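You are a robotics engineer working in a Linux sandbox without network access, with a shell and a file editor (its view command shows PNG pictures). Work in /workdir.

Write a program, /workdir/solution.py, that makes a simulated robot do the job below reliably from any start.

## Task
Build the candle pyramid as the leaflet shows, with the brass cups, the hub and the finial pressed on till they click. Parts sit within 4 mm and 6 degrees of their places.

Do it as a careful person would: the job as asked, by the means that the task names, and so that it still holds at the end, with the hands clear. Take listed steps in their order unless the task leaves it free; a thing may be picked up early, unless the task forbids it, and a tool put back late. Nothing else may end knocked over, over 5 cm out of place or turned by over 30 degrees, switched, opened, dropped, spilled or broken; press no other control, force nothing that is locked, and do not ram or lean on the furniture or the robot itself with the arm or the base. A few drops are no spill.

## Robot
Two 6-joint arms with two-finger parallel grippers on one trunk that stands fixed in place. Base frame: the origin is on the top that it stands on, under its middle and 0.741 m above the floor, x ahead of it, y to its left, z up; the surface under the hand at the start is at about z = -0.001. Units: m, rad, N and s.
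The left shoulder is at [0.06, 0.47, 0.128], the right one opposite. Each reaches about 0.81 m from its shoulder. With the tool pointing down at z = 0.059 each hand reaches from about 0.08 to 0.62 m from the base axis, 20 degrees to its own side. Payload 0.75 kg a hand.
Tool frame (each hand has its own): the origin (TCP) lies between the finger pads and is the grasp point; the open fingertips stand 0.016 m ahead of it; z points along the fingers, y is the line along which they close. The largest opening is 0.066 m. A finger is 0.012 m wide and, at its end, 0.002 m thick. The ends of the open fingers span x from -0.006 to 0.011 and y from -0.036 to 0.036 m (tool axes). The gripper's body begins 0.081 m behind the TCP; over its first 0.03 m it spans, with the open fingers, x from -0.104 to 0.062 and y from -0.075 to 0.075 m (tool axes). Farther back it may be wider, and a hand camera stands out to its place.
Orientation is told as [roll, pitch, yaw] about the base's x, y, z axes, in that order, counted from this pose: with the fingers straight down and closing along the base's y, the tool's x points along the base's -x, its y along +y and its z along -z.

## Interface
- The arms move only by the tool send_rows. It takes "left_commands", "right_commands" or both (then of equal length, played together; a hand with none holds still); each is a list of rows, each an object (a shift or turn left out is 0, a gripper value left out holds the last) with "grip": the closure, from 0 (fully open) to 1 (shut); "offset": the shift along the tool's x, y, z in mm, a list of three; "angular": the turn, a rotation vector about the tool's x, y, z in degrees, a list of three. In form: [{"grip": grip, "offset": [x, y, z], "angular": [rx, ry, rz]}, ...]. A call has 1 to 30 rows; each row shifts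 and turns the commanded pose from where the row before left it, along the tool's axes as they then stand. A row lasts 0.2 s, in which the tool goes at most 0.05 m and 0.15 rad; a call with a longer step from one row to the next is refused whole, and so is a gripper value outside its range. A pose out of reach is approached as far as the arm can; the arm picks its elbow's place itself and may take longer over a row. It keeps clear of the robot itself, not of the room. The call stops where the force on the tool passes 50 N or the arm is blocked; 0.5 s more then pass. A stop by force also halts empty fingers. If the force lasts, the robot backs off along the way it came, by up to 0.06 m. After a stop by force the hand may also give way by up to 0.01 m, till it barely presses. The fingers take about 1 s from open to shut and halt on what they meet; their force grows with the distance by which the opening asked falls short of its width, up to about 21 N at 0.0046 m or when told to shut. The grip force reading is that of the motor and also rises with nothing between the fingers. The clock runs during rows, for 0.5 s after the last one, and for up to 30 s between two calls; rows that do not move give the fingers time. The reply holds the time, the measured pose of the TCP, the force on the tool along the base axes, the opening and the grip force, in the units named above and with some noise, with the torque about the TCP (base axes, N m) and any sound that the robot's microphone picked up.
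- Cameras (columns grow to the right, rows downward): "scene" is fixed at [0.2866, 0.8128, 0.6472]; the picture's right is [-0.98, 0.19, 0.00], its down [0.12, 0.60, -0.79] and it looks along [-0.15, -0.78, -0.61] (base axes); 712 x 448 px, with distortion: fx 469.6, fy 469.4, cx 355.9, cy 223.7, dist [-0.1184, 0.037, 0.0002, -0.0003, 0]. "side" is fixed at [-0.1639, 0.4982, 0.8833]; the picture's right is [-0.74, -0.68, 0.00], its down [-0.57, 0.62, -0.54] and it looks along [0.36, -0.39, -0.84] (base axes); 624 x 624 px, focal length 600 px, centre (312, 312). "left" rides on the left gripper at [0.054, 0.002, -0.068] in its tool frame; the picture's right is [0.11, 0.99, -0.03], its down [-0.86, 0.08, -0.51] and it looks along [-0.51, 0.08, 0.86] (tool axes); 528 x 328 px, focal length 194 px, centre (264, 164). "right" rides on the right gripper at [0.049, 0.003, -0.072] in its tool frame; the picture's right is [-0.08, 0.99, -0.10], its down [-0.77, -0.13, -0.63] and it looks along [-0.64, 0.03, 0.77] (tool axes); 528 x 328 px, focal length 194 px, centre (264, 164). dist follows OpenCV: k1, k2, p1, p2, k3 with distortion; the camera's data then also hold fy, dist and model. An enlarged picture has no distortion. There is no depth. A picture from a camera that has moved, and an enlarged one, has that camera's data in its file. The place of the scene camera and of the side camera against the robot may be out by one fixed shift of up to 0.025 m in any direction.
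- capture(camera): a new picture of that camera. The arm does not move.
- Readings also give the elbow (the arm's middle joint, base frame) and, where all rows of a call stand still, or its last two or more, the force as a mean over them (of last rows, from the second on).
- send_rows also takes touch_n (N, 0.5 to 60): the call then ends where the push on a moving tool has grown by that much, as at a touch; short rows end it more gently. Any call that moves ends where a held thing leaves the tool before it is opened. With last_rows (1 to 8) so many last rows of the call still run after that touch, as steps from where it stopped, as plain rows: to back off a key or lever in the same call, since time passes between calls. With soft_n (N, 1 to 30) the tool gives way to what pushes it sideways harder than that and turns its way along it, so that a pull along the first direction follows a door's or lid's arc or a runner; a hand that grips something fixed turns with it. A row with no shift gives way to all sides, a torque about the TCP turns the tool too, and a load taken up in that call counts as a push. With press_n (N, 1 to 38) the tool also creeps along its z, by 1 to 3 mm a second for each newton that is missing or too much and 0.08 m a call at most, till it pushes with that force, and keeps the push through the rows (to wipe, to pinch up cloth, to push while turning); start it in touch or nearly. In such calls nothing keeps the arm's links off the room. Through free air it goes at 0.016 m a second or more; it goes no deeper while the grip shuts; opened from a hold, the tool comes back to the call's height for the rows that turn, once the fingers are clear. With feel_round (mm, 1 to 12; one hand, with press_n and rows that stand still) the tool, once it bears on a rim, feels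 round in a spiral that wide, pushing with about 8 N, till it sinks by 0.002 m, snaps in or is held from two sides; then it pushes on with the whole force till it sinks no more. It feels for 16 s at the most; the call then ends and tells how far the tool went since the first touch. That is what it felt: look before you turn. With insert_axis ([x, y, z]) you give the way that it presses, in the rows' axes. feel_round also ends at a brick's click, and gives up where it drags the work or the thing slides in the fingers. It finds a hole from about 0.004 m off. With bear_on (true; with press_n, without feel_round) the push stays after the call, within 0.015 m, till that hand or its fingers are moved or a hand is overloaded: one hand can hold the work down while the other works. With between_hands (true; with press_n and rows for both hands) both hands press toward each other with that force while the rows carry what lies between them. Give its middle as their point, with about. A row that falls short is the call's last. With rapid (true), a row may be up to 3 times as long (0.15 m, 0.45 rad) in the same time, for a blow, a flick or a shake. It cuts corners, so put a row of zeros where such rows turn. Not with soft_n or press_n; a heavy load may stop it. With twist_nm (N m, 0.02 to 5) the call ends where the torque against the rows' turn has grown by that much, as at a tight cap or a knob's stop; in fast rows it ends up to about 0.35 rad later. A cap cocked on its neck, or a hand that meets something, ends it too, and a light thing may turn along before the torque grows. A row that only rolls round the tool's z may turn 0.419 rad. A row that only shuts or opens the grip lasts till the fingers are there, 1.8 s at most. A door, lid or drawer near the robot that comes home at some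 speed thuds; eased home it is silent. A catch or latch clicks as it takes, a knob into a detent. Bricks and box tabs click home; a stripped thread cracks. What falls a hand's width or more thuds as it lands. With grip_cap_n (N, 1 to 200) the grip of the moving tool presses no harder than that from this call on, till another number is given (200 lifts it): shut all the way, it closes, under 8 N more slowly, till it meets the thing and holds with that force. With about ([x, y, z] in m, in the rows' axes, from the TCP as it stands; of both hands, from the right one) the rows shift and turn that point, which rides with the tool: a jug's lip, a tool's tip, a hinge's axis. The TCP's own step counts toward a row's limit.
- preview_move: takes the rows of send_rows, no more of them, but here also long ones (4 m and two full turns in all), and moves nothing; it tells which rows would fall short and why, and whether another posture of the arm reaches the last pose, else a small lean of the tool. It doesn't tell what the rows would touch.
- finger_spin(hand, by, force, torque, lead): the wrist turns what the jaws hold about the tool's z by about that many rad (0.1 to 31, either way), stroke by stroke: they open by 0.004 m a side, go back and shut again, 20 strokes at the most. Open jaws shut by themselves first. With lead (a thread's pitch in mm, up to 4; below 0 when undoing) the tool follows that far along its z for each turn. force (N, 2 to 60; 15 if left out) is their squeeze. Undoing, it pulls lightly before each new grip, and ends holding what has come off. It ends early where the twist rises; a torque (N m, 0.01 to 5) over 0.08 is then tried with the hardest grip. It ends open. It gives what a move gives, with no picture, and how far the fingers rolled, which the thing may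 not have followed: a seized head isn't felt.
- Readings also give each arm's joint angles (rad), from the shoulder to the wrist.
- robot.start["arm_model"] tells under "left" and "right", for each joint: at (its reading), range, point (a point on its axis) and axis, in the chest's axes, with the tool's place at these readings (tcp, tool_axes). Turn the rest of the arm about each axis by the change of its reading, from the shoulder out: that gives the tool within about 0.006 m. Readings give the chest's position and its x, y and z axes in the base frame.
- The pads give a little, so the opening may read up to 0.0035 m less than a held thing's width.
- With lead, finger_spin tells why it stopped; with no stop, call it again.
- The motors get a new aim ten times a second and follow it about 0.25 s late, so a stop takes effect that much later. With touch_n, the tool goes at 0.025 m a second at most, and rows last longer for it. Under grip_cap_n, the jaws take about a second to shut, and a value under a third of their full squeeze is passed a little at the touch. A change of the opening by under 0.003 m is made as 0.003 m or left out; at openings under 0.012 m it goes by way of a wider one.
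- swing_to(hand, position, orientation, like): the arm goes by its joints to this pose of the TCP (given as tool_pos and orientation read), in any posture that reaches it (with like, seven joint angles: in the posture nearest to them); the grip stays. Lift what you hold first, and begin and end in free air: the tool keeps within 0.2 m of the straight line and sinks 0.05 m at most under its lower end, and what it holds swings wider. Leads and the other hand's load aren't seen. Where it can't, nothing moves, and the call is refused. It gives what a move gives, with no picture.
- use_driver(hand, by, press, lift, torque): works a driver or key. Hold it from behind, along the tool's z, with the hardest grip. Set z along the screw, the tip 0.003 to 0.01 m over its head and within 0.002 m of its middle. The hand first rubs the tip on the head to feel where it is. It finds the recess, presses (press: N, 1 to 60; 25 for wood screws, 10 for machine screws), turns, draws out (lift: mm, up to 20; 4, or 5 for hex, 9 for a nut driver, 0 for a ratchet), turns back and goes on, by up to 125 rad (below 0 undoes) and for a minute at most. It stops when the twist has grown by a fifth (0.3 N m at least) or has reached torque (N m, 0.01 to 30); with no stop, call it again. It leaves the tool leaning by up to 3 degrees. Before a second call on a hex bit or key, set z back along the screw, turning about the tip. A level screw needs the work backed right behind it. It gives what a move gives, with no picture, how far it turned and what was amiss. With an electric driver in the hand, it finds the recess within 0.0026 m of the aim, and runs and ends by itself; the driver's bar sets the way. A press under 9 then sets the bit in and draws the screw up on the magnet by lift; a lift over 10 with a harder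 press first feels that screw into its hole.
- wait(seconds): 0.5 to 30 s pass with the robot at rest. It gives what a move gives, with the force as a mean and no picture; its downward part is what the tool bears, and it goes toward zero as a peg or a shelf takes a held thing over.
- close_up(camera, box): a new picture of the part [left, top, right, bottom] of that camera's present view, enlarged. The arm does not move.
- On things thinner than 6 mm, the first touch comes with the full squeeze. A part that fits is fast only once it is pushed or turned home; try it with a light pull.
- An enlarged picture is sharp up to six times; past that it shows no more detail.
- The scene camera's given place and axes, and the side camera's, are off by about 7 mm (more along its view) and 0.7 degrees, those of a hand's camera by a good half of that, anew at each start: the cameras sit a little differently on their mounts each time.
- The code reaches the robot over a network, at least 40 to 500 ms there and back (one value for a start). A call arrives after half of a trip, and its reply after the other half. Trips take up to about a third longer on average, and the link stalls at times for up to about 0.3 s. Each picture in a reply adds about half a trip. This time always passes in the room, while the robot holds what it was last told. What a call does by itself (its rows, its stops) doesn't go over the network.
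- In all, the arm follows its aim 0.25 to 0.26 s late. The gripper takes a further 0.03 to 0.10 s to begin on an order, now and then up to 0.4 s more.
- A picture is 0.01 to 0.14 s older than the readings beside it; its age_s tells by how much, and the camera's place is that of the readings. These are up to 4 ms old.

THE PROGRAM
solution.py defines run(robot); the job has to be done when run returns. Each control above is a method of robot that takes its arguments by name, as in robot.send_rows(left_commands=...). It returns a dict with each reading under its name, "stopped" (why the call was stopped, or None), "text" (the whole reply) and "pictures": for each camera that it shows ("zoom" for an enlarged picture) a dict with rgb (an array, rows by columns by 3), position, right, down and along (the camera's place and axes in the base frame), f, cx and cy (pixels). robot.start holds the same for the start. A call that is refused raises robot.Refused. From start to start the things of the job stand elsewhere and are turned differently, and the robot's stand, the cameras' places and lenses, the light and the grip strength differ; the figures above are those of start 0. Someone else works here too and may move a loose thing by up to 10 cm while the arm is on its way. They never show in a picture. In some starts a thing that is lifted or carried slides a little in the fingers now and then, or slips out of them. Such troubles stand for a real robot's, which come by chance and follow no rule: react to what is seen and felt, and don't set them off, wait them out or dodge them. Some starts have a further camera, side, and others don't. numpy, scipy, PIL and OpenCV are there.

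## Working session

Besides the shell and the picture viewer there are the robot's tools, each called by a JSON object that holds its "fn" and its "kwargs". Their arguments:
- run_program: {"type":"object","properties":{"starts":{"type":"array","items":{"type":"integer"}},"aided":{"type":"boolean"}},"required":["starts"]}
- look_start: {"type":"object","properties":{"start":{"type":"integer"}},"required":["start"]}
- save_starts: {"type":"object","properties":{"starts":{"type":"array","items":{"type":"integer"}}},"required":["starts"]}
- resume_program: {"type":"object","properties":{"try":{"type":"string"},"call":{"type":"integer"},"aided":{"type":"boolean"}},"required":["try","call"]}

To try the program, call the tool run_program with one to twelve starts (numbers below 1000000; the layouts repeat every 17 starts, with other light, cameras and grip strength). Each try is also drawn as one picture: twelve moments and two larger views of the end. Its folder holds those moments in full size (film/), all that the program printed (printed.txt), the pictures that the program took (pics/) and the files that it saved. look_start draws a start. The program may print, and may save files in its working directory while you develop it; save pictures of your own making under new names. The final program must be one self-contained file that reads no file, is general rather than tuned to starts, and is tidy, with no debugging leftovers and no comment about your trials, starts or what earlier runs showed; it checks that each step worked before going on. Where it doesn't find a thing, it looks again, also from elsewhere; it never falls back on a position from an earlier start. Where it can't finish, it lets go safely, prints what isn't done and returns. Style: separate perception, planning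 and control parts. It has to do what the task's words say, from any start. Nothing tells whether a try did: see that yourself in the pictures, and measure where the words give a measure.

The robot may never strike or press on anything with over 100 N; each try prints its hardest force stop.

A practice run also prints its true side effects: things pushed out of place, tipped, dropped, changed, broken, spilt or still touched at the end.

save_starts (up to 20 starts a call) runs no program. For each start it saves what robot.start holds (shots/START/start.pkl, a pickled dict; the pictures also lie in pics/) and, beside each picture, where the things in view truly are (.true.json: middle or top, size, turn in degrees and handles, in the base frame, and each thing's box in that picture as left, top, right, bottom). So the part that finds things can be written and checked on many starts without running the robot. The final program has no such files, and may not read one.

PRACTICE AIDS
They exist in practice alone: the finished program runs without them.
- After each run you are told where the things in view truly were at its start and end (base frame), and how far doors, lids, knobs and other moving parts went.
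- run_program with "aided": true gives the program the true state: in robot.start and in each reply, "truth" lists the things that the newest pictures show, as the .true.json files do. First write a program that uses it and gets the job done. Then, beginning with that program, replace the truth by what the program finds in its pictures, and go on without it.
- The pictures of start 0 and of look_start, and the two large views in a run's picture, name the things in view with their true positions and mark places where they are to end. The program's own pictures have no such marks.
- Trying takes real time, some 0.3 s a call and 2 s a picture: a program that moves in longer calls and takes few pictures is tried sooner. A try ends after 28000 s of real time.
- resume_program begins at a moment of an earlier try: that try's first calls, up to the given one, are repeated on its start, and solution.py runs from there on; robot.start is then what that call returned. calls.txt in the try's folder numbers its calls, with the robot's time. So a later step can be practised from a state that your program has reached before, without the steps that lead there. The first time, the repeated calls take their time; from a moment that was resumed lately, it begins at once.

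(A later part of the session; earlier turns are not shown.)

```bash
cd /workdir && cat src/j_*.py src/k_*.py
```

```text
# ======================================================================================
# The job: looking round.
# ======================================================================================

OVERVIEW = ((130, 300, 130, 75), (150, 200, 130, 60), (260, 320, 140, 55), (400, 330, 130, 75), (410, 220, 130, 60),
            (280, 200, 130, 75), (540, 30, 230, 45))


def area_round(thing, half):
    return thing.centre()[:2] + np.array([[-half], [half]])


class Lookout:
    """Moves the cameras about to calibrate the arms and to find things."""

    def __init__(self, robot):
        self.scene = Scene(robot.start)
        self.arms = [Arm(robot, self.scene, chain) for chain in self.scene.chains]
        self.base = self.scene.add(BASE)

    def other(self, arm):
        return self.arms[arm is self.arms[0]]

    def make_room(self, arm):
        other = self.other(arm)
        if not other.load:
            other.go(parked(other.chain))

    def go(self, arm, goals):
        """Goes to the first of these joint angles to which there is a way."""
        self.make_room(arm)
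        if not any(arm.go(goal) for goal in goals[:8]):
            raise Setback(f"the {arm.side} arm finds no free way")

    def park(self):
        for arm in 2 * sorted(self.arms, key=lambda arm: -arm.chain.pose()[1, 3] * SIDES[arm.side]):
            arm.go(parked(arm.chain))

    def face(self, arm, points, distance, elevation, unlike=(), without=()):
        """Brings the arm's camera to where it has a clear view of the points."""
        self.make_room(arm)
        eyes = [picture.pose()[:3, 3] for picture in unlike]
        self.go(arm, clear_views(Space(self.scene, arm.chain), points, self.scene.bodies(*without), self.scene.posture(),
                                 distance, elevation, eyes))
        if arm.chain.gap < FULL_GAP - 5 and not arm.load:
            arm.set_gap(FULL_GAP)

    def overlook(self, arm, place, half, elevation, unlike=()):
        """A picture of the square of this half width round a place on the table."""
        points = lattice(*(middle + np.linspace(-half, half, 5) for middle in place), [20])
        self.face(arm, points, 300, elevation, unlike, self.scene.things)
        return arm.photograph(points)

    def find_base(self):
        pictures, self.base.lost = [], True
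        for arm in self.arms * 3:
            pictures.append(self.overlook(arm, (320, 0), 200, 75, pictures))
            for pose in self.scene.finds(BASE, pictures[-1:], WORK_AREA, 1):
                close = arm.photograph(apply(pose, BASE.shape.skin))
                fits = [fit(BASE.shape, pose @ spin, doubt(3, 2), [close], []) for spin in spins(8)[:4]]
                pose, matches = max(fits, key=lambda result: quality(result[1]))
                level = shift(*pose[:2, 3], 0) @ turn_z(math.atan2(pose[1, 0], pose[0, 0]))
                self.base.put(None, level, doubt((50, 50, 0.05), (0.02, 0.02, 20)))
                self.scene.belief.learn([sighting_of(self.base, match) for match in matches])
                return arm
        raise Setback("the base is not to be seen")

    def calibrate(self):
        self.park()
        first = self.find_base()
        for arm in (first, self.other(first)):
            good = 0
            self.make_room(arm)
            for _ in range(18):
                self.go(arm, calibration_views(self.scene, arm.chain, self.base))
                margin = 1.5 if good < 3 else 1.1
                picture = arm.photograph(apply(self.base.pose(), margin * BASE.shape.skin))
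                good += self.scene.observe(self.base, [picture]) > GOOD_MATCH
                if good == 11:
                    break
            else:
                raise Setback(f"the {arm.side} arm could not be calibrated")

    def overview(self):
        pictures = []
        for arm in self.arms:
            for x, y, half, elevation in OVERVIEW:
                pictures.append(self.overlook(arm, (x, y * SIDES[arm.side]), half, elevation, pictures[-2:]))
            arm.chain.gain = balance([picture.raw for picture in pictures[-len(OVERVIEW):]])
        return pictures

    def review(self):
        """Looks over the whole table and finds each loose thing that is lost or no longer where it was."""
        pictures = self.overview()
        for thing in self.scene.things:
            if thing.kind.colour == GREY and not thing.lost and not self.scene.still_there(thing, pictures):
                self.scene.locate([thing], pictures, WORK_AREA)
        for kind in dict.fromkeys(thing.kind for thing in self.scene.things if thing.lost):
            self.scene.locate([thing for thing in self.scene.of(kind) if thing.lost], pictures, WORK_AREA)

    def survey(self):
        """Finds all things; those that are easiest to tell come first, so that they explain their pixels."""
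        if self.scene.things == [self.base]:
            for kind in (leaflet_kind(self.scene.chains[0].size), VANE_TRAY, CANDLE_TRAY,
                         TURNTABLE, VANE, HUB, BEAM, PILLAR, CANDLE, FINIAL, CUP):
                for _ in range(kind.count):
                    self.scene.add(kind)
        self.review()
        for thing in self.scene.things:
            if thing.lost:
                raise Setback(f"a {thing.kind.name} is not to be seen")
        self.scene.surveyed = True

    def nearest(self, thing):
        """The free arm that is nearest to the thing."""
        return min(self.arms, key=lambda arm: (bool(arm.load), norm(arm.chain.shoulder()[:3, 3] - thing.centre())))

    def close_looks(self, arm, thing, count=2):
        points, pictures = scattered(thing.skin(), 40), []
        for _ in range(count):
            self.face(arm, points, 110 + thing.kind.shape.radius, 45, pictures, [thing])
            pictures.append(arm.photograph(points))
        return pictures

    def seek(self, thing, half):
        """Looks for a lost thing in the square of this half width round its last place or, with None, everywhere."""
        if half is None:
            return self.review()
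        pictures = []
        for _ in range(3):
            pictures.append(self.overlook(self.nearest(thing), thing.centre()[:2], half, 65, pictures))
        return self.scene.locate([thing], pictures, area_round(thing, half))

    def inspect(self, thing):
        """Measures where a loose thing is and gives the pictures. If it is gone, searches ever more widely."""
        for half in (130, 220, None, 0)[min(thing.setbacks // 2, 2):]:
            if not thing.lost:
                thing.stir(1.5, 2)
                pictures = self.close_looks(self.nearest(thing), thing)
                match = self.scene.observe(thing, pictures)
                if match < SURE_MATCH and self.scene.locate([thing], pictures, area_round(thing, 40)):
                    match = self.scene.observe(thing, pictures)
                if match > (GOOD_MATCH + SURE_MATCH) / 2:
                    return pictures
            thing.lost = True
            if half != 0:
                self.seek(thing, half)
        raise Setback(f"the {thing.kind.name} is not to be seen")

    def check_pyramid(self):
        """Measures anew where the base stands and how the rotor is turned."""
        self.park()
        self.scene.respin(self.base, self.inspect(self.base), 8)
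        for hub in self.scene.of(HUB):
            if hub.seat:
                self.scene.respin(hub, self.close_looks(self.nearest(hub), hub), 240)


# ======================================================================================
# The job: building.
# ======================================================================================

TRIES = 10
ENTRY_FORCE, PINCHED_FORCE, HARDEST_FORCE = 9, 26, 40
ENTRY_OFFSETS = ((0, 0), (0, 0), (1.2, 0), (-1.2, 0), (0, 1.2), (0, -1.2))
SEAT_TOLERANCE = np.array([3, 5 * DEG])


def slip_doubt(thing, share):
    """How a held part may sit differently in the fingers: it slides along the pads and pivots between them."""
    return share ** 2 * doubt((2, 0.5, 3), (1.5, 5, 1.5), inverse(thing.value) @ shift(*PINCH_POINT))


def round_mouth(pose, depth, kind):
    """Points round the place where a part meets its seat."""
    reach = min(kind.shape.extent[1], 12) + 3
    length = kind.shape.extent[0] if kind is BEAM else reach
    return apply(pose, lattice(np.linspace(-length, length, 3), (-reach, 0, reach), depth + np.array([1, 6, 12])))


class Builder:
    def __init__(self, robot):
        self.lookout = Lookout(robot)
        self.scene, self.arms = self.lookout.scene, self.lookout.arms
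        self.seat_in_doubt = False

    def build(self):
        self.persist(self.lookout.calibrate)
        self.persist(self.lookout.survey)
        for step in STEPS:
            while free_seats(self.scene, step):
                self.persist(self.add_part, step)

    def missing(self):
        return [step.kind.name for step in STEPS if sum(bool(part.seat) for part in self.scene.of(step.kind)) < step.kind.count]

    def persist(self, action, *arguments):
        for tries_left in reversed(range(TRIES)):
            try:
                self.recover()
                return action(*arguments)
            except Setback as setback:
                if not tries_left:
                    raise
                print(f"Trying again, as {setback}.")

    def recover(self):
        """Stops pushing, and gives up for lost what is no longer in the fingers."""
        for arm in self.arms:
            if arm.bearing > TOUCH:
                arm.let_up()
            if part := arm.load:
                arm.set_gap(0)
                if not self.holds(arm):
                    part.put(None, part.pose(), doubt(5, 10))
                    part.lost = True

    def holds(self, arm):
        return -4.5 < arm.chain.gap - arm.load.pinch.width / arm.chain.size < 2.5 and arm.chain.gap > 2

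    def goals(self, step):
        """The free seats; of those that would be in each other's way, the farthest."""
        seats = free_seats(self.scene, step)
        if step.kind is not VANE:
            seats = [max(seats, key=lambda seat: norm((seat.pose() - self.arms[0].chain.shoulder())[:2, 3]))]
        return [seat.stop() for seat in seats]

    def plan(self, part, step):
        """The arm and its next move for this part. The rotor is turned where that brings a vane's seat within reach."""
        move = plan_move(self.scene, part, self.goals(step))
        for _ in range(3):
            if part.kind is VANE and part.parent is None and not (move and move.stop.seat):
                if turning := plan_turn(self.scene, free_seats(self.scene, step), self.lookout.nearest(part).chain):
                    self.turn_rotor(*turning)
                    move = plan_move(self.scene, part, self.goals(step))
        if move is None:
            raise Setback(f"there is no way to bring the {part.kind.name} to its place")
        return self.arm_of(move.chain), move

    def arm_of(self, chain):
        return self.arms[self.scene.chains.index(chain)]

    def turn_rotor(self, vane, grip, arc):
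        """Leads a vane round between the fingers without pinching it."""
        arm, hub = self.arm_of(grip.chain), vane.parent
        self.seat_in_doubt = True
        hub.loosen(doubt(0.2, (0.3, 0.3, 4)))
        tool = self.straddle(vane, arm, grip.pinch, grip.pose)
        arm.set_gap(grip.pinch.width + 7)
        arm.follow(arm.chain.solve(arc @ tool), WORK_PACE)
        hub.put(hub.parent, arc[-1] @ hub.pose(), doubt(1, (0.3, 0.3, 8)))
        arm.set_gap(open_gap(arm.chain, grip.pinch))
        arm.lift(HOVER)
        self.scene.respin(hub, [arm.photograph(np.vstack([hub.skin(), vane.skin()]))], 240)
        self.seat_in_doubt = False

    def add_part(self, step):
        loose = [part for part in self.scene.of(step.kind) if not part.seat]
        part = max(loose, key=lambda part: (part.parent is not None, part.lost, part.setbacks))
        try:
            if self.seat_in_doubt:
                self.lookout.check_pyramid()
                self.seat_in_doubt = False
            if part.setbacks % 3 == 2:
                self.lay_aside()
            self.bring(part, step)
        except Setback:
            part.setbacks += 1
            raise

    def bring(self, part, step):
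        """Brings a part to its seat, by way of the table where it needs another grip or the other hand."""
        for _ in range(5):
            if part.parent not in self.scene.chains:
                self.lookout.inspect(part)
                self.pick(part, *self.plan(part, step))
            arm, move = self.plan(part, step)
            if move.stop.seat:
                return self.fit_in(part, arm, move.stop.seat, move.spin)
            self.set_down(part, arm, move.stop.pose @ move.spin)
        raise Setback(f"the {part.kind.name} does not get nearer to its place")

    def straddle(self, part, arm, pinch, hold):
        """Brings the open fingers down on both sides of a part and gives the tool's pose there."""
        self.lookout.go(arm, [arm.chain.solve(rise(HOVER) @ part.pose() @ hold)])
        arm.set_gap(open_gap(arm.chain, pinch))
        part.stir(0.7, 0.7)
        if self.scene.observe(part, [arm.photograph(part.skin())]) < GOOD_MATCH:
            raise Setback(f"the {part.kind.name} is not under the fingers")
        tool = part.pose() @ hold
        arm.slide(rise(9) @ tool)
        arm.sink(tool, PINCH_POINT, 2.5)
        return tool

    def pick(self, part, arm, move):
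        self.straddle(part, arm, move.pinch, move.hold)
        arm.set_gap(0)
        part.put(arm.chain, part.pose(), doubt(0.1, 0.1))
        part.pinch = move.pinch
        if not self.holds(arm):
            self.release(part, arm)
            raise Setback(f"the fingers missed the {part.kind.name}")
        arm.lift(lift_for(part.kind))
        self.check_hold(part, arm, 1)

    def check_hold(self, part, arm, share):
        """Measures how the part sits in the fingers. Tells whether the hand's camera could make it out."""
        if not self.holds(arm):
            raise Setback(f"the {part.kind.name} has left the fingers")
        picture = arm.photograph(np.vstack([part.skin(), part.skin() - 10 * UP]))
        for share in (share, 3):
            part.loosen(slip_doubt(part, share))
            if self.scene.observe(part, [picture]) > GOOD_MATCH:
                return True
        return False

    def release(self, part, arm):
        arm.let_up()
        part.put(None, part.pose(), level_doubt(part.kind, part.pose(), 2, 5))
        arm.set_gap(open_gap(arm.chain, part.pinch))
        arm.lift(HOVER)

    def set_down(self, part, arm, pose):
        self.lookout.go(arm, [arm.chain.solve(rise(HOVER) @ pose @ inverse(part.value))])
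        self.check_hold(part, arm, 0.5)
        tool, point = pose @ inverse(part.value), apply(part.value, part.kind.shape.centre)
        arm.slide(rise(4) @ tool)
        arm.sink(tool, point, 2.5)
        self.release(part, arm)

    def lay_aside(self, anyhow=False):
        """Sets down what the hands hold so that it rests or, if that may be anyhow, as it hangs."""
        for arm in self.arms:
            if part := arm.load:
                hanging = rise(-part.skin()[:, 2].min()) @ part.pose()
                moves = (plan_move(self.scene, part, list(lay_bys(self.scene, part, rests)))
                         for rests in [part.kind.firm_rests, [hanging]][:1 + anyhow])
                if move := next(filter(None, moves), None):
                    self.set_down(part, arm, move.stop.pose @ move.spin)

    def watch(self, part, arm, seat):
        """Measures the hovering part against its seat; where the hand's own camera leaves doubt, the other one helps."""
        onlooker, guides = self.lookout.other(arm), seat.guides(self.scene)
        self.lookout.base.stir((1, 1, 0.7), (0.1, 0.1, 0.3))
        for guide in guides:
            guide.loosen(doubt(0.2, (0.3, 0.3, 8 if guide.kind is HUB else 0)) * (guide.kind is not BASE))
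        unseen = [] if self.check_hold(part, arm, 0.5) else [part]
        pictures = [arm.photograph(np.vstack([guide.skin() for guide in guides]))]
        unseen += [guide for guide in guides if self.scene.observe(guide, pictures) < GOOD_MATCH]
        for elevation in (40, 25):
            if unseen or max(self.scene.spread(part, guide) for guide in guides) > 0.7:
                mouth = round_mouth(*seat.gates(self.scene)[0], part.kind)
                with suppress(Setback):
                    self.lookout.face(onlooker, mouth, 110 + part.kind.shape.radius, elevation, pictures)
                    pictures.append(onlooker.photograph(np.vstack([mouth - 25 * UP, part.skin()])))
                    seen = [thing for thing in (*guides, part) if self.scene.observe(thing, pictures[-1:]) > GOOD_MATCH]
                    unseen = [thing for thing in unseen if thing not in seen]
        self.lookout.make_room(arm)
        if unseen:
            raise Setback(f"the {unseen[0].kind.name} is not where it should be")

    def enter(self, part, arm, seat, spin, gate):
        """Lines the part up over a mouth or tip and starts it in, trying round about if it is blocked."""
        pose, depth = seat.gates(self.scene)[gate]
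        for offset in ENTRY_OFFSETS:
            tool, tip = pose @ shift(*offset, depth) @ spin @ inverse(part.value), (part.value @ inverse(spin))[:3, 3]
            deepest = arm.chain.solve(rise(-depth) @ tool)[None]
            if not Space(self.scene, arm.chain, part).clearance(deepest, arm.chain.gap)[0] > -2.5:
                raise Setback(f"the {part.kind.name} sits badly in the fingers")
            arm.slide(rise(8) @ tool)
            if arm.sink(rise(-4) @ tool, tip, 2.5, ENTRY_FORCE) < 1.6:
                return
            arm.lift(12)
            self.check_hold(part, arm, 0.3)
        raise Setback(f"the {part.kind.name} does not go in")

    def fit_in(self, part, arm, seat, spin):
        self.lookout.go(arm, [arm.chain.solve(seat.pose() @ rise(seat.stop().lift) @ spin @ inverse(part.value))])
        self.seat_in_doubt, clicks = True, arm.clicks
        self.watch(part, arm, seat)
        for gate in range(len(seat.gates(self.scene))):
            self.enter(part, arm, seat, spin, gate)
        tool, tip = seat.gates(self.scene)[-1][0] @ spin @ inverse(part.value), (part.value @ inverse(spin))[:3, 3]
        if arm.clicks == clicks:
            arm.sink(rise(-5) @ tool, tip, 3, PINCHED_FORCE if part.kind.crown else ENTRY_FORCE)
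        self.release(part, arm)
        self.confirm(part, seat, spin, arm, clicks)
        part.seat, self.seat_in_doubt = seat, False

    def misfit(self, part, seat, spin, pictures):
        """Measures how far the part is from sitting right, in tolerances; infinite if it is not seen there."""
        place = seat.pose() @ spin
        part.put(seat.host, place, doubt((0.7, 0.7, 4), 3, inverse(spin)))
        if self.scene.observe(part, pictures) < GOOD_MATCH:
            return math.inf
        error = inverse(seat.pose()) @ part.pose() @ inverse(spin)
        return max((norm(error[:3, 3]), angle_between(error[:3, 2], UP)) / SEAT_TOLERANCE)

    def stamp(self, part, arm, place):
        """Presses a part home from above, with the lowest corners of the fingertips."""
        crown, hand = part.kind.crown, arm.chain.pose()
        corner = min(TIP_CORNERS * arm.chain.size, key=lambda point: apply(hand, point)[2])
        touching, home = (shift(*apply(pose, crown.z * UP) - apply(hand, corner)) @ hand for pose in (part.pose(), place))
        arm.slide(rise(12) @ touching)
        arm.set_gap(crown.gap)
        arm.sink(rise(-5) @ touching, corner, 2.5)
        arm.sink(rise(-10) @ home, corner, 2.5, HARDEST_FORCE)
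        arm.let_up()
        arm.set_gap(open_gap(arm.chain, part.pinch))
        arm.slide(hand)

    def confirm(self, part, seat, spin, arm, clicks):
        """Makes sure that the part just let go of sits right and, if it is one that clicks, has clicked."""
        misfit = self.misfit(part, seat, spin, [arm.photograph(part.skin())])
        for _ in range(3):
            if part.kind.crown and arm.clicks == clicks and misfit < 4:
                self.stamp(part, arm, seat.pose())
                misfit = self.misfit(part, seat, spin, [arm.photograph(part.skin())])
        if misfit > 1:
            with suppress(Setback):
                misfit = self.misfit(part, seat, spin, self.lookout.close_looks(arm, part))
        allowed = 1 if not part.kind.crown else 2 if arm.clicks > clicks else 0.3
        if misfit > allowed:
            part.put(None, part.pose(), level_doubt(part.kind, part.pose(), 2, 5))
            raise Setback(f"the {part.kind.name} does not sit right")


def run(robot):
    builder = Builder(robot)
    try:
        builder.build()
    except Setback as setback:
        print(f"Giving up, as {setback}. Not done: {', '.join(builder.missing())}.")
        with suppress(Setback):
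            builder.persist(builder.lay_aside, True)
    with suppress(Setback):
        builder.lookout.park()
```

```bash
cd /workdir && ls . dev runs 2>/dev/null | head -120; cat dev/tail.py dev/tail2.py dev/mock.py
```

```text
.:
dev
mk.sh
pics
runs
shots
solution.py
src
start0
view

dev:
an2.py
an3.py
an4.py
cal0.py
calfit.py
carm.py
col.py
colt.py
d0.py
d1.py
d2.py
d29.py
d3.py
d4.py
d5.py
d6.py
dbg.sh
ent.py
exp1.py
exp2.py
exp3.py
exp4.py
exp5.py
exp6.py
exp7.py
fit0.py
fit_005_start2.pkl
fit_006_start0.pkl
fit_006_start3.pkl
fric.py
hand.py
kin.py
leaf.py
lib.py
m2.py
mkcal.py
mock.py
new.py
old
pf1.py
pf2.py
pf3.py
pf4.py
pfit.py
pl.py
prof.py
pv.py
pv2.py
pv3.py
pv4.py
pv5.py
pv6.py
rect.py
res.py
scenes
sheet.py
sub.py
sv.py
t.py
t2.py
t3.py
t4.py
t5.py
t6.py
t7.py
t8.py
t9.py
tail.py
tail2.py

runs:
002_start1
003_start0
004_start0
005_start0
005_start2
006_start0
006_start3
007_start3
008_start3
009_start0
010_start0
011_start0
012_start0
012_start13
013_start18
013_start19
013_start20
013_start21
013_start22
013_start23
013_start24
013_start25
014_start17
014_start18
014_start19
014_start20
014_start21
014_start25
015_start22
015_start24
016_start24
017_start24
018_start24
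019_start24
020_start24
021_start17


# ---------------- development logging (not part of the final program) ----------------
import pickle as _pk, time as _time, traceback as _tb, io as _io, zlib as _zl
np.set_printoptions(precision=2, suppress=True, linewidth=200)
_G = globals()
class _P(_pk.Pickler):
    names = None
    def persistent_id(s, o):
        if _P.names is None: _P.names = {id(v): k for k, v in _G.items() if not k.startswith('_') and isinstance(v, (type, Kind, Shape))}; _P.names.update({id(v): 'STEPS[%d]' % i for i, v in enumerate(STEPS)})
        if id(o) in _P.names: return _P.names[id(o)]
        if isinstance(o, _Log): return '_robot'
        if isinstance(o, Kind): return '_leaflet:%r' % float(o.shape.extent[1] / 210)
        if isinstance(o, np.ndarray) and o.dtype == np.uint8 and o.ndim == 3: return '_blank'
class _U(_pk.Unpickler):
    def persistent_load(s, n):
        if n == '_blank': return np.zeros((328, 528, 3), 'u1')
        if n.startswith('_leaflet') and n not in _G: _G[n] = leaflet_kind(float(n[9:]))
        return STEPS[int(n[6])] if n.startswith('STEPS[') else _G.get(n)
def _dumps(o):
    f = _io.BytesIO(); _P(f).dump(o); return _zl.compress(f.getvalue(), 1)
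def _loads(b): return _U(_io.BytesIO(_zl.decompress(b))).load()
Picture.__getstate__ = lambda s: {k: v for k, v in s.__dict__.items() if k not in ('raw', 'image', 'edge_maps', 'ridge_maps')}
_LIGHT = [False]; _WALL = {}
Belief.__getstate__ = lambda s: {} if _LIGHT[0] else s.__dict__
class _Log:
    def __init__(s, robot):
        s.r = robot; s.start = robot.start; s.Refused = robot.Refused; s.f = open('log.pkl', 'wb'); s.n = 0; s.put('start', {}, robot.start)
    def put(s, n, k, r):
        r = dict(r); r['pictures'] = {c: {a: b for a, b in p.items() if a != 'rgb'} for c, p in r.get('pictures', {}).items()}
        _pk.dump((s.n, n, k, r), s.f); s.f.flush()
    def note(s, tag, o, light=True):
        _LIGHT[0] = light; _pk.dump((s.n, 'note', tag, _dumps(o)), s.f); s.f.flush(); _LIGHT[0] = False
    def __getattr__(s, n):
        def f(**k):
            s.n += 1; t0 = _time.time(); r = getattr(s.r, n)(**k); s.put(n, k, r); _WALL[n] = _WALL.get(n, 0) + np.array([1, _time.time() - t0])
            if r['stopped']: print('   STOP', s.n, r['stopped'][:130])
            for key in r:
                if 'sound' in key or 'heard' in key or 'micro' in key: print('   SOUND', s.n, key, r[key])
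            return r
        return f
def _wrap(cls, name):
    def deco(g):
        if hasattr(cls, name):
            f = getattr(cls, name); setattr(cls, name, lambda *a, **k: g(f, *a, **k))
    return deco
def _hooks():
    @_wrap(Arm, 'photograph')
    def _(f, s, *a, **k):
        p = f(s, *a, **k); p.n = _robot.n; return p
    @_wrap(Scene, 'observe')
    def _(f, s, thing, pictures, *a, **k):
        before = thing.pose(); J = thing.jacobian_in(pictures[0])
        _robot.note('observe', (s, thing, pictures, J @ s.belief.covariance @ J.T))
        q = f(s, thing, pictures, *a, **k); after = thing.pose()
        _robot.note('observed', (s, thing, pictures, q))
        print('   see %s %s q=%.2f moved %s tilt %.1f turn %.1f' % (thing.kind.name, [p.n for p in pictures], q, (after - before)[:3, 3].round(1),
              angle_between(after[:3, 2], UP) / DEG, norm(twist_of(inverse(before) @ after)[3:]) / DEG))
        return q
    @_wrap(Scene, 'finds')
    def _(f, s, kind, pictures, *a, **k):
        r = f(s, kind, pictures, *a, **k); _robot.note('finds', (s, kind, pictures, a, k, r))
        print('   finds', kind.name, _robot.n, [(*apply(p, kind.shape.centre).round().astype(int).tolist(), round(angle_between(p[:3, 2], UP) / DEG)) for p in r]); return r
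    @_wrap(Lookout, 'overview')
    def _(f, s, *a, **k):
        r = f(s, *a, **k); _robot.note('overview', (s, r), False); return r
    @_wrap(Lookout, 'survey')
    def _(f, s):
        f(s); _robot.note('survey', s, False)
    @_wrap(Lookout, 'calibrate')
    def _(f, s):
        f(s); print(' k', 1 / s.arms[0].chain.size, 'base', s.base.pose()[:3, 3] / s.arms[0].chain.size, twist_of(s.base.pose())[5] / DEG)
        for c in s.scene.chains: print(' ', c.side, twist_of(c.mount.value) * np.repeat([1, 57.3], 3), c.offsets.value * 1000, twist_of(inverse(c.bracket) @ c.camera.value) * np.repeat([1, 57.3], 3))
    if '_more_hooks' in _G: _more_hooks()
_run = run
import builtins as _bi
def _to_file():
    f = open('debug.txt', 'w')
    def p(*a):
        _bi.print(*a, file=f, flush=True)
        if not str(a[0]).startswith(' '): _bi.print(*a)
    _G['print'] = p
def run(robot):
    global _robot
    _robot = _Log(robot); _hooks(); _to_file(); t = _time.process_time()
    try: (_G.get('_dev_run') or _run)(_robot)
    except Exception: print(" " + _tb.format_exc()); print("CRASH", _tb.format_exc()[-160:].strip())
    print('calls', _robot.n, 'cpu', round(_time.process_time() - t)); print(' ', _WALL)

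def _more_hooks():
    _G['plan_turn'] = lambda *a: None
    def fz(a): return np.array(_last[0][a.side + '_contact_force'])
    _last = [None]; _goal = [None]
    @_wrap(Arm, 'take')
    def _(f, s, r):
        _last[0] = r
        return f(s, r)
    @_wrap(Arm, 'edge')
    def _(f, s, move, point, force):
        f(s, move, point, force); m = s.miss(_goal[0], point)
        print('      edge', _robot.n, force, move.round(1), '->', m.round(1), (twist_of(_goal[0] @ inverse(s.chain.pose()))[3:] / DEG).round(1), 'F', fz(s).round().astype(int))
    @_wrap(Arm, 'sink')
    def _(f, s, tool, point, *a):
        _goal[0] = tool; n = _robot.n; r = f(s, tool, point, *a); print('    sink', n, '+%d' % (_robot.n - n), 'left %.1f' % r, 'z %.1f' % apply(s.chain.pose(), point)[2], s.miss(tool, point)[:2].round(1), 'F %.0f' % fz(s)[2]); return r
    @_wrap(Arm, 'press')
    def _(f, s, point, *a):
        n = _robot.n; r = f(s, point, *a); print('    press', n, '+%d' % (_robot.n - n), 'z %.1f' % apply(s.chain.pose(), point)[2], 'F %.0f' % fz(s)[2]); return r
    @_wrap(Arm, 'set_gap')
    def _(f, s, gap):
        f(s, gap)
        if gap < 1: print('    gap', _robot.n, s.side, 'nominal %.1f' % (s.chain.gap * s.chain.size))
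    @_wrap(Scene, 'spread')
    def _(f, s, *a):
        r = f(s, *a); print('    spread %.2f' % r); return r
    @_wrap(Builder, 'plan')
    def _(f, s, part, step):
        _robot.note('plan', (s, part, step), False)
        arm, m = f(s, part, step); a = part.pose() @ m.hold; b = m.stop.pose @ m.spin @ m.hold
        print(' PLAN', _robot.n, part.kind.name, arm.side, m.pinch[:2], 'lean %d/%d' % (angle_between(a[:3, 2], -UP) / DEG, angle_between(b[:3, 2], -UP) / DEG), 'seat' if m.stop.seat else 'lay-by', m.stop.pose[:3, 3].round())
        return arm, m
    @_wrap(Builder, 'confirm')
    def _(f, s, part, seat, spin, *a):
        try: return f(s, part, seat, spin, *a)
        finally: print(' DONE', _robot.n, part.kind.name, (twist_of(inverse(seat.pose()) @ part.pose() @ inverse(spin)) * np.repeat([1, 57.3], 3)).round(1))
    @_wrap(Builder, 'stamp')
    def _(f, s, *a):
        print(' STAMP', _robot.n); return f(s, *a)
    @_wrap(Builder, 'add_part')
    def _(f, s, step):
        _robot.note('state', s, False)
        if _G.get('_stop_at') == step.kind.name: raise SystemError('dev stop')
        return f(s, step)
"""mock.py LAYOUT...: whole build with a kinematic robot and perfect sight"""
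from new import *
import new,time,traceback
class Refused(Exception):pass
class Mock:
    Refused=Refused
    def __init__(s,B):
        s.B=B;s.C={a.side:link_poses(a.chain.joints-sag(a.chain.joints))[-1] for a in B.arms};s.gap=dict(left=66,right=66);s.n=0;s.t=0;s.width=0;s.floor=None;s.F=0
    def pose(s,h):
        j=joints_for(s.C[h]);return shift(*shoulder_of(h))@link_poses(j+sag(j))[-1]
    def reply(s,heard=None):
        r=dict(stopped=None,heard=heard);s.n+=1
        for h in SIDES:
            T=s.pose(h);r[h+'_tool_pos']=T[:3,3]/1000;r[h+'_orientation']=Rotation.from_matrix((T@FINGERS_DOWN)[:3,:3]).as_euler('xyz');r[h+'_finger_gap']=s.gap[h]/1000;r[h+'_contact_force']=[0,0,0]
        return r
    def send_rows(s,**k):
        (n,rows),=k.items();h=n[:-9];s.t+=.9+.2*len(rows)
        for r in rows:
            assert norm(r['offset'])<=50 and norm(r['angular'])*DEG<=.15
            s.C[h]=s.C[h]@nudge(np.r_[r['offset'],np.array(r['angular'])*DEG])
            if 'grip' in r:s.gap[h]=s.width if r['grip']==1 else 66*(1-r['grip'])
        return s.reply('snap' if s.F>20 and dice.random()<.15 else None)
    def swing_to(s,hand,position,orientation,like):
        s.C[hand]=read_tool({hand+'_orientation':orientation,hand+'_tool_pos':position},hand);s.t+=1;return s.reply()
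    def capture(s,camera,box=None):
        c=s.B.arms[camera=='right'].chain;T=s.pose(camera)@c.bracket;s.n+=1;s.t+=.5
        d=dict(c.lens,position=T[:3,3]/1000,right=T[:3,0],down=T[:3,1],along=T[:3,2]);return dict(pictures={camera:d,'zoom':d})
    close_up=capture
new.FRICTION_LEAD=FRICTION_LEAD*0
Scene.observe=lambda s,t,p:.9
Scene.spread=lambda s,a,b:dice.uniform(.4,.9)
Scene.respin=lambda *a:None
@new._wrap(Builder,'pick')
def _(f,s,part,arm,m): M.width=m.pinch.width/arm.chain.size-1;return f(s,part,arm,m)
@new._wrap(Arm,'sink')
def _(f,s,t,p,st,lim=TOUCH): M.F=lim;r=f(s,t,p,st,lim);M.F=0;return r
@new._wrap(Builder,'turn_rotor')
def _(f,s,v,g,arc): o.append('[%s%d]'%(g.chain.side[0],twist_of(arc[-1])[5]/DEG));return f(s,v,g,arc)
@new._wrap(Builder,'fit_in')
def _(f,s,part,arm,*a): o.append(part.kind.name[:3]+arm.side[0].upper());return f(s,part,arm,*a)
@new._wrap(Builder,'set_down')
def _(f,s,part,arm,*a): o.append('>');return f(s,part,arm,*a)
def make(lay):
    global M,o
    L=loads(open(f'scenes/{lay}.pkl','rb').read());B=Builder.__new__(Builder);B.lookout=L;B.scene=L.scene;B.arms=L.arms;B.seat_in_doubt=False;M=Mock(B);o=[]
    for a in B.arms:a.robot=M;a.bearing=0;a.in_step=False;a.clicks=0
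    return B
if __name__=='__main__':
  for lay in sys.argv[1:]:
    B=make(lay);t=time.time();B.lookout.calibrate=B.lookout.survey=int
    try:B.build();B.lookout.park()
    except Exception:print(traceback.format_exc()[-900:])
    print(lay,'calls',M.n,'sim %d s cpu %d'%(M.t,time.time()-t),*o,flush=True)
```

```bash
cd /workdir && cat dev/new.py dev/res.py dev/dbg.sh dev/ent.py dev/sub.py; nproc; free -g | head -2
```

```text
import glob,pickle,sys,os
sys.path.insert(0,'/workdir/dev')
for _f in sorted(glob.glob('/workdir/src/*.py'))+['/workdir/dev/tail.py']: exec(compile(open(_f).read(),_f,'exec'))
from sheet import sheet
loads=_loads
class Run:
    def __init__(s,name):
        s.dir=glob.glob(f'/workdir/runs/{name}')[0];s.L=[];f=open(s.dir+'/log.pkl','rb')
        while True:
            try:s.L.append(pickle.load(f))
            except Exception:break
        F=sorted(glob.glob(s.dir+'/pics/*.png'),key=lambda x:int(x.split('/')[-1].split('_')[0]));N=[n for n,k,t,r in s.L if k in('capture','close_up')]
        s.files=dict(zip(N,F[len(F)-len(N):]))
    def notes(s,tag,lo=0,hi=1e9): return ((n,loads(r)) for n,k,t,r in s.L if k=='note' and t==tag and lo<=n<=hi)
    def fill(s,p):
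        p.bgr=cv2.imread(s.files[p.n]);p.raw=cv2.GaussianBlur(np.float32(p.bgr[...,::-1]),(0,0),.7);p.bgr=np.uint8(np.clip(p.bgr*p.chain.gain[::-1],0,255));p.ridge_maps={};return p
def draw(p,items,screens=[],z=1,text=''):
    im=cv2.resize(p.bgr,None,fx=z,fy=z,interpolation=cv2.INTER_CUBIC if z>=1 else cv2.INTER_AREA)
    for o,shape,pose in items:
        O=Outline(p,shape,pose,[b for b in screens if b.owner is not o],4/z)
        for u,k in zip(O.pixels,O.sorts): cv2.circle(im,tuple(((u+.5)*z*16-8).astype(int)),11,[(255,255,0),(255,0,255),(0,255,255)][k],-1,cv2.LINE_AA,4)
    cv2.putText(im,f'{p.n} {text}',(3,14),0,.45,(0,255,255),1);return im
def commands(R):
    C={h:read_tool(R.L[0][3],h) for h in SIDES}
    for n,k,t,r in R.L:
        if k=='swing_to':
            h=t['hand'];C[h]=read_tool({h+'_orientation':t['orientation'],h+'_tool_pos':t['position']},h)
        elif k=='send_rows':
            h=[x for x in t if 'commands' in x][0][:-9]
            for row in t[h+'_commands']: C[h]=C[h]@nudge(np.r_[row['offset'],np.array(row['angular'])*DEG])
            if r['stopped']: C[h]=read_tool(r,h)
        else: continue
        yield n,h,joints_for(C[h]),joints_for(read_tool(r,h)),r
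"""res.py RUN CALL [stop kind]: builds a dev solution that continues from the state noted at that call"""
from new import *
import base64,subprocess
R=Run(sys.argv[1]);n=int(sys.argv[2])
b=[r for m,k,t,r in R.L if k=='note' and t=='state' and m==n]
if not b: print('states at',[m for m,k,t,r in R.L if k=='note' and t=='state']);sys.exit()
open('/tmp/resume.py','w').write(f'''
_stop_at={(sys.argv[3] if len(sys.argv)>3 else None)!r}
def _dev_run(robot):
    import base64
    b=_loads(base64.b64decode({base64.b64encode(b[0])!r}));robot.n={n}
    for arm in b.arms: arm.in_step=False
    b.seat_in_doubt=getattr(b,'seat_in_doubt',False)
    for arm in b.arms: arm.bearing=0
    b.lookout.calibrate=b.lookout.survey=int
    if '_dev_go' in _G: return _dev_go(b)
    b.build()
''')
subprocess.run(['/workdir/mk.sh','/tmp/resume.py',*sys.argv[4:]])
#!/bin/bash
# dbg.sh RUN [from call] [to call]: condensed log
grep -v -e edge -e File -e '\^' -e Traceback /workdir/runs/$1/debug.txt | sed 's/  */ /g; s/\[ /[/g; s/ moved//; s/ turn [0-9.]*$//' | awk -v lo=${2:-0} -v hi=${3:-99999} '{ if (match($0,/(PLAN|DONE|sink|gap|press|STOP) [0-9]+/)) { split(substr($0,RSTART,RLENGTH),a," "); n=a[2]+0 } if (n>=lo && n<=hi) print }' | cut -c1-140
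"""ent.py RUNPREFIX kind: the sinks of each insertion"""
import re,glob,sys
for d in sorted(glob.glob(f'/workdir/runs/{sys.argv[1]}_*'),key=lambda d:int(d.split('start')[1])):
    kind=None;o=[];on=False
    for l in open(d+'/debug.txt'):
        if m:=re.match(r' PLAN \d+ (\w+) (\w).* lean (\d+)/(\d+)',l):kind=m[1];on=False;lean=m[2]+m[4]
        if kind!=sys.argv[2]:continue
        if 'spread' in l and not on: on=True;o.append('|'+lean)
        if on and (m:=re.match(r' +sink \d+ \+(\d+) left (\S+) .* F (\S+)',l)):o.append(f'{m[2]}/{m[3]}')
        if 'SOUND' in l:o.append('*'+l.split()[-1][:2])
        if 'STAMP' in l:o.append('ST')
        if 'Trying' in l:o.append('!')
        if m:=re.match(r' DONE \d+ \w+ \[(.*)\]',l):o.append('='+m[1].split()[2])
    print(d.split('start')[1],*o)
def sub(f,a,b):
    f='/workdir/'+f; s=open(f).read(); assert s.count(a)==1,(f,a,s.count(a)); open(f,'w').write(s.replace(a,b))
2
               total        used        free      shared  buff/cache   available
Mem:               3           0           3           0           0           3
```

```bash
cd /workdir; ls runs | tail -20; ls dev/scenes; df -h /workdir | tail -1
```

```text
015_start24
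016_start24
017_start24
018_start24
019_start24
020_start24
021_start17
021_start21
021_start23
021_start25
021_start26
021_start27
021_start28
021_start29
021_start30
021_start31
021_start32
021_start33
022_start0
023_start0
0.pkl
1.pkl
2.pkl
3.pkl
4.pkl
5.pkl
6.pkl
7.pkl
8.pkl
/dev/vda        252G  3.1G   79G   4% /
```

```bash
cd /workdir/dev && for k in cup hub finial; do echo == $k; python ent.py 021 $k | cut -c1-420; done
```

```text
== cup
17 |l20 3.8/10 1.3/9 *sn 4.1/19 =0.1 |l19 1.4/10 *sn 3.7/24 =0.3 |l20 0.4/13 *sn 4.3/24 =0.1 |l19 3.9/12 3.8/13 1.5/11 *sn 4.3/24 =0.5
21 |l10 4.1/10 1.8/11 1.9/11 4.0/10 1.5/12 *sn 1.6/22 =0.4 ! ! ! ! ! ! ! ! |l30 1.9/11 2.6/10 2.2/11 4.2/10 4.6/11 1.9/10 ! |l28 3.0/11 2.4/11 1.8/13 4.6/13 1.9/14 3.3/10 -0.4/1
23 |l30 1.5/9 *sn 4.6/25 =0.3 |l19 1.9/10 3.3/12 0.8/12 *sn 3.6/23 =0.4 ! ! |l30 0.5/11 *sn 3.1/23 =0.3 |l20 0.4/13 *sn 5.0/24 =0.3
25 |r30 2.4/12 3.9/10 -0.3/10 *sn 4.9/15 =0.9 |l19 -0.9/10 *sn 5.0/13 =0.6 |l20 0.7/8 *sn 4.9/12 =1. ! ! ! ! ! |l20 -0.3/11 *sn 4.8/17 =0.7
26 |l30 1.3/9 *sn 4.7/16 =0.1 |l19 0.2/12 *sn 5.2/15 =0.5 |l10 2.4/11 4.7/10 2.3/11 5.0/15 4.8/12 2.5/10 ! |l10 2.3/10 4.8/10 4.8/10 4.8/10 4.7/11 1.1/14 *sn 3.6/21 =1.1 |l10 2.4/10 2.0/11 3.5/9 0.6/12 *sn 5.6/15 =0.5
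27 |r50 3.2/9 1.5/9 *sn 3.3/29 =0.4 |l19 1.6/11 *sn 4.4/24 =0.5 |l20 0.3/14 *sn 3.8/25 =0.1 |l20 1.6/11 *sn 5.5/24 =1.6
28 |l30 0.5/3 *sn 5.3/11 =0.3 ! ! ! |l20 -0.6/7 *sn 5.9/8 =0.7 |l20 3.9/13 0.2/13 *sn 4.9/20 =0.4 |l20 -0.4/6 *sn 5.2/13 =0.7
29
30 |l10 1.8/12 1.6/10 *sn 4.5/27 =0.2 |l20 1.7/14 1.6/12 0.8/13 *sn 5.1/20 =0.6 ! ! ! ! |l20 1.8/13 3.0/12 4.6/10 4.3/13 2.1/9 4.4/12 ! 0.0/2 |l49 2.6/9 2.2/10 2.9/11 4.3/10 2.1/10 4.0/10 ! |l49 1.6/12 8.9/26 *sn =0. |l20 1.6/12 9.0/26 ST 5.6/7 *sn 10.6/25 =0.2
31 |l20 1.5/12 *sn 3.8/25 =0. ! ! ! ! ! ! ! ! !
32 ! |r19 1.9/12 3.2/9 2.8/11 2.4/10 4.5/10 4.5/10 ! -0.6/0 |r20 3.1/11 1.6/11 2.5/13 1.6/11 4.1/10 1.0/11 *sn 5.1/22 =-0.1 |l20 2.8/10 2.0/11 2.8/10 1.4/14 *sn 4.8/24 =0.7 |l19 2.4/10 2.4/10 2.6/11 1.7/11 1.9/10 1.4/14 *sn 4.7/26 =0.6 |l19 2.5/10 3.2/11 2.9/9 1.5/10 *sn 4.5/24 =0.2
33 |l19 0.3/12 *sn 5.2/23 =0.3 |l20 0.1/12 *sn 5.4/17 =0.3 |l20 -0.6/13 *sn 6.2/8 =0.8 |l20 0.6/12 *sn 5.2/27 =0.4
== hub
17 |r30 -2.7/2 *sn 5.1/20 =0.5
21
23 |r29 -3.3/1 *sn 5.5/21 =0.8
25 |r0 -4.2/2 -3.3/11 ST 5.6/6 *sn 9.8/25 =-0.1
26 |r20 -1.4/1 *sn 5.0/11 =0.
27 |r29 -0.7/2 *sn 4.8/21 =0.1
28 |r10 0.6/2 *sn 4.9/13 =0.4
29
30
31
32 |r19 0.1/2 *sn 5.4/7 =0.5
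33 |r9 -2.2/2 *sn 4.9/6 =-0.1
== finial
17 |l70 -0.2/1 *sn 0.3/25 =-2.8
21
23 |r69 0.0/1 *sn 0.9/16 =-3.2
25
26 |r68 -0.3/2 -7.1/22 *th =0. ! ! ! ! ! ! ! ! !
27 |r70 -0.6/1 *sn 0.8/21 =-3.7
28
29
30
31
32 ! ! ! ! ! |r31 -0.4/2 *sn 0.8/13 =-3.9
33
```

```bash
cd /workdir && ls runs/021_start17 runs/021_start17/film; cat runs/021_start17/printed.txt | tail -5; dev/dbg.sh 021_start17 | sed -n 1,400p | grep -e PLAN -e DONE -e Trying -e STAMP | cut -c1-110
```

```text
runs/021_start17:
calls.txt
debug.txt
film
film.png
log.pkl
pics
printed.txt
solution.py

runs/021_start17/film:
00_0s.png
01_58s.png
02_125s.png
03_245s.png
04_408s.png
05_631s.png
06_912s.png
07_1132s.png
08_1394s.png
09_1817s.png
10_2239s.png
11_2623s.png
calls 1340 cpu 73
 PLAN 155 turntable left (0, 100) lean 0/0 seat [402. 65. 22.]
 PLAN 168 turntable left (0, 100) lean 0/0 seat [402. 65. 22.]
 DONE 201 turntable [1.2 0. -0.4 0.2 -0.3 0. ]
 PLAN 207 pillar left (0, 122) lean 19/19 seat [434. 15. 4.]
 PLAN 220 pillar left (0, 122) lean 20/20 seat [434. 15. 4.]
 DONE 246 pillar [0.2 -0.3 -0. 0. 0. -0. ]
 PLAN 253 pillar left (0, 122) lean 0/0 seat [369. 117. 4.]
 PLAN 266 pillar left (0, 122) lean 0/0 seat [369. 117. 4.]
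 DONE 294 pillar [-0.2 0. 0.2 0. -0.1 0. ]
 PLAN 301 beam right (0, 8.5) lean 0/0 lay-by [165. 25. 0.]
 PLAN 315 beam right (0, 8.5) lean 0/0 lay-by [165. 25. 0.]
 PLAN 333 beam left (0, 8.5) lean 0/0 seat [401. 66. 131.]
 PLAN 348 beam left (0, 8.5) lean 1/0 seat [401. 66. 131.]
 DONE 385 beam [0.2 0. -0. -0.1 -0.1 0.1]
 PLAN 391 cup left (0, 23) lean 19/20 seat [479. 49. 7.]
 PLAN 404 cup left (0, 23) lean 20/20 seat [479. 49. 7.]
 DONE 445 cup [1.1 0.4 0.1 -0.4 1.4 0. ]
 PLAN 451 cup left (0, 23) lean 20/19 seat [384. -11. 8.]
 PLAN 464 cup left (0, 23) lean 19/19 seat [384. -11. 8.]
 DONE 488 cup [1.1 -0.1 0.3 0.1 0.8 0. ]
 PLAN 496 cup left (0, 23) lean 19/20 seat [418. 144. 8.]
 PLAN 510 cup left (0, 23) lean 19/20 seat [418. 144. 8.]
 DONE 535 cup [0.7 0.2 0.1 -0.7 1.1 0. ]
 PLAN 542 cup left (0, 23) lean 20/19 seat [323. 85. 8.]
 PLAN 557 cup left (0, 23) lean 19/19 seat [323. 85. 8.]
 DONE 603 cup [0.9 -0.1 0.5 0. 0.8 -0. ]
 PLAN 610 candle left (0, 52) lean 19/20 seat [476. 52. 20.]
 PLAN 623 candle left (0, 52) lean 19/22 seat [476. 52. 20.]
 DONE 652 candle [1.8 0.5 -1.1 -0.7 -0. -0. ]
 PLAN 659 candle left (0, 52) lean 9/10 seat [382. -8. 21.]
 PLAN 673 candle left (0, 52) lean 10/10 seat [382. -8. 21.]
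 DONE 700 candle [0.3 0.1 -0.8 -0.1 0.3 -0. ]
 PLAN 707 candle left (0, 52) lean 0/1 seat [415. 146. 21.]
 PLAN 722 candle left (0, 52) lean 0/2 seat [415. 146. 21.]
 DONE 751 candle [0.3 -0.7 -0.5 0.1 0.6 -0. ]
 PLAN 758 candle left (0, 52) lean 0/0 seat [321. 86. 21.]
 PLAN 771 candle left (0, 52) lean 0/0 seat [321. 86. 21.]
 DONE 799 candle [-0. -0.3 0.5 0.4 0.4 -0. ]
 PLAN 807 hub right (0, 11) lean 29/30 seat [400. 67. 152.]
 PLAN 821 hub right (0, 11) lean 30/30 seat [400. 67. 152.]
 DONE 860 hub [-0.1 -0.2 0.5 0.1 -0. -0.1]
 PLAN 866 vane right (7, 20) lean 33/29 seat [383. 57. 159.]
 PLAN 880 vane right (7, 20) lean 33/30 seat [383. 57. 159.]
 DONE 910 vane [0.1 0.1 1.7 -1.6 2.4 0.5]
 PLAN 916 vane right (14, 20) lean 36/40 seat [414. 77. 159.]
 PLAN 929 vane right (14, 20) lean 36/39 seat [414. 77. 159.]
 DONE 950 vane [-0. 0. 0.4 -0.2 1.8 0. ]
 PLAN 957 vane right (7, 20) lean 33/30 seat [400. 49. 158.]
 PLAN 971 vane right (7, 20) lean 33/30 seat [400. 49. 158.]
 DONE 1000 vane [-0. -0.1 -0.5 -0.4 3.1 -1.2]
 PLAN 1007 vane right (14, 20) lean 6/27 lay-by [231. 101. 1.]
 PLAN 1021 vane right (14, 20) lean 6/27 lay-by [231. 101. 1.]
 PLAN 1042 vane left (14, 20) lean 29/0 seat [383. 76. 159.]
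 PLAN 1055 vane left (14, 20) lean 29/0 seat [383. 76. 159.]
 DONE 1081 vane [0.4 0. -0.7 -1. 3.2 -0.1]
 PLAN 1088 vane right (14, 20) lean 6/27 lay-by [145. 41. 1.]
 PLAN 1102 vane right (14, 20) lean 6/27 lay-by [241. 135. 1.]
 PLAN 1126 vane left (14, 20) lean 29/0 seat [399. 84. 159.]
 PLAN 1141 vane left (14, 20) lean 29/0 seat [399. 84. 159.]
 DONE 1164 vane [0.4 0.2 1.3 -0.1 2.9 0.1]
 PLAN 1173 vane right (14, 20) lean 6/27 lay-by [104. -205. 1.]
 PLAN 1187 vane right (14, 20) lean 6/27 lay-by [104. -205. 1.]
 PLAN 1204 vane left (14, 20) lean 27/9 seat [414. 57. 158.]
 PLAN 1221 vane left (14, 20) lean 27/10 seat [414. 57. 158.]
```

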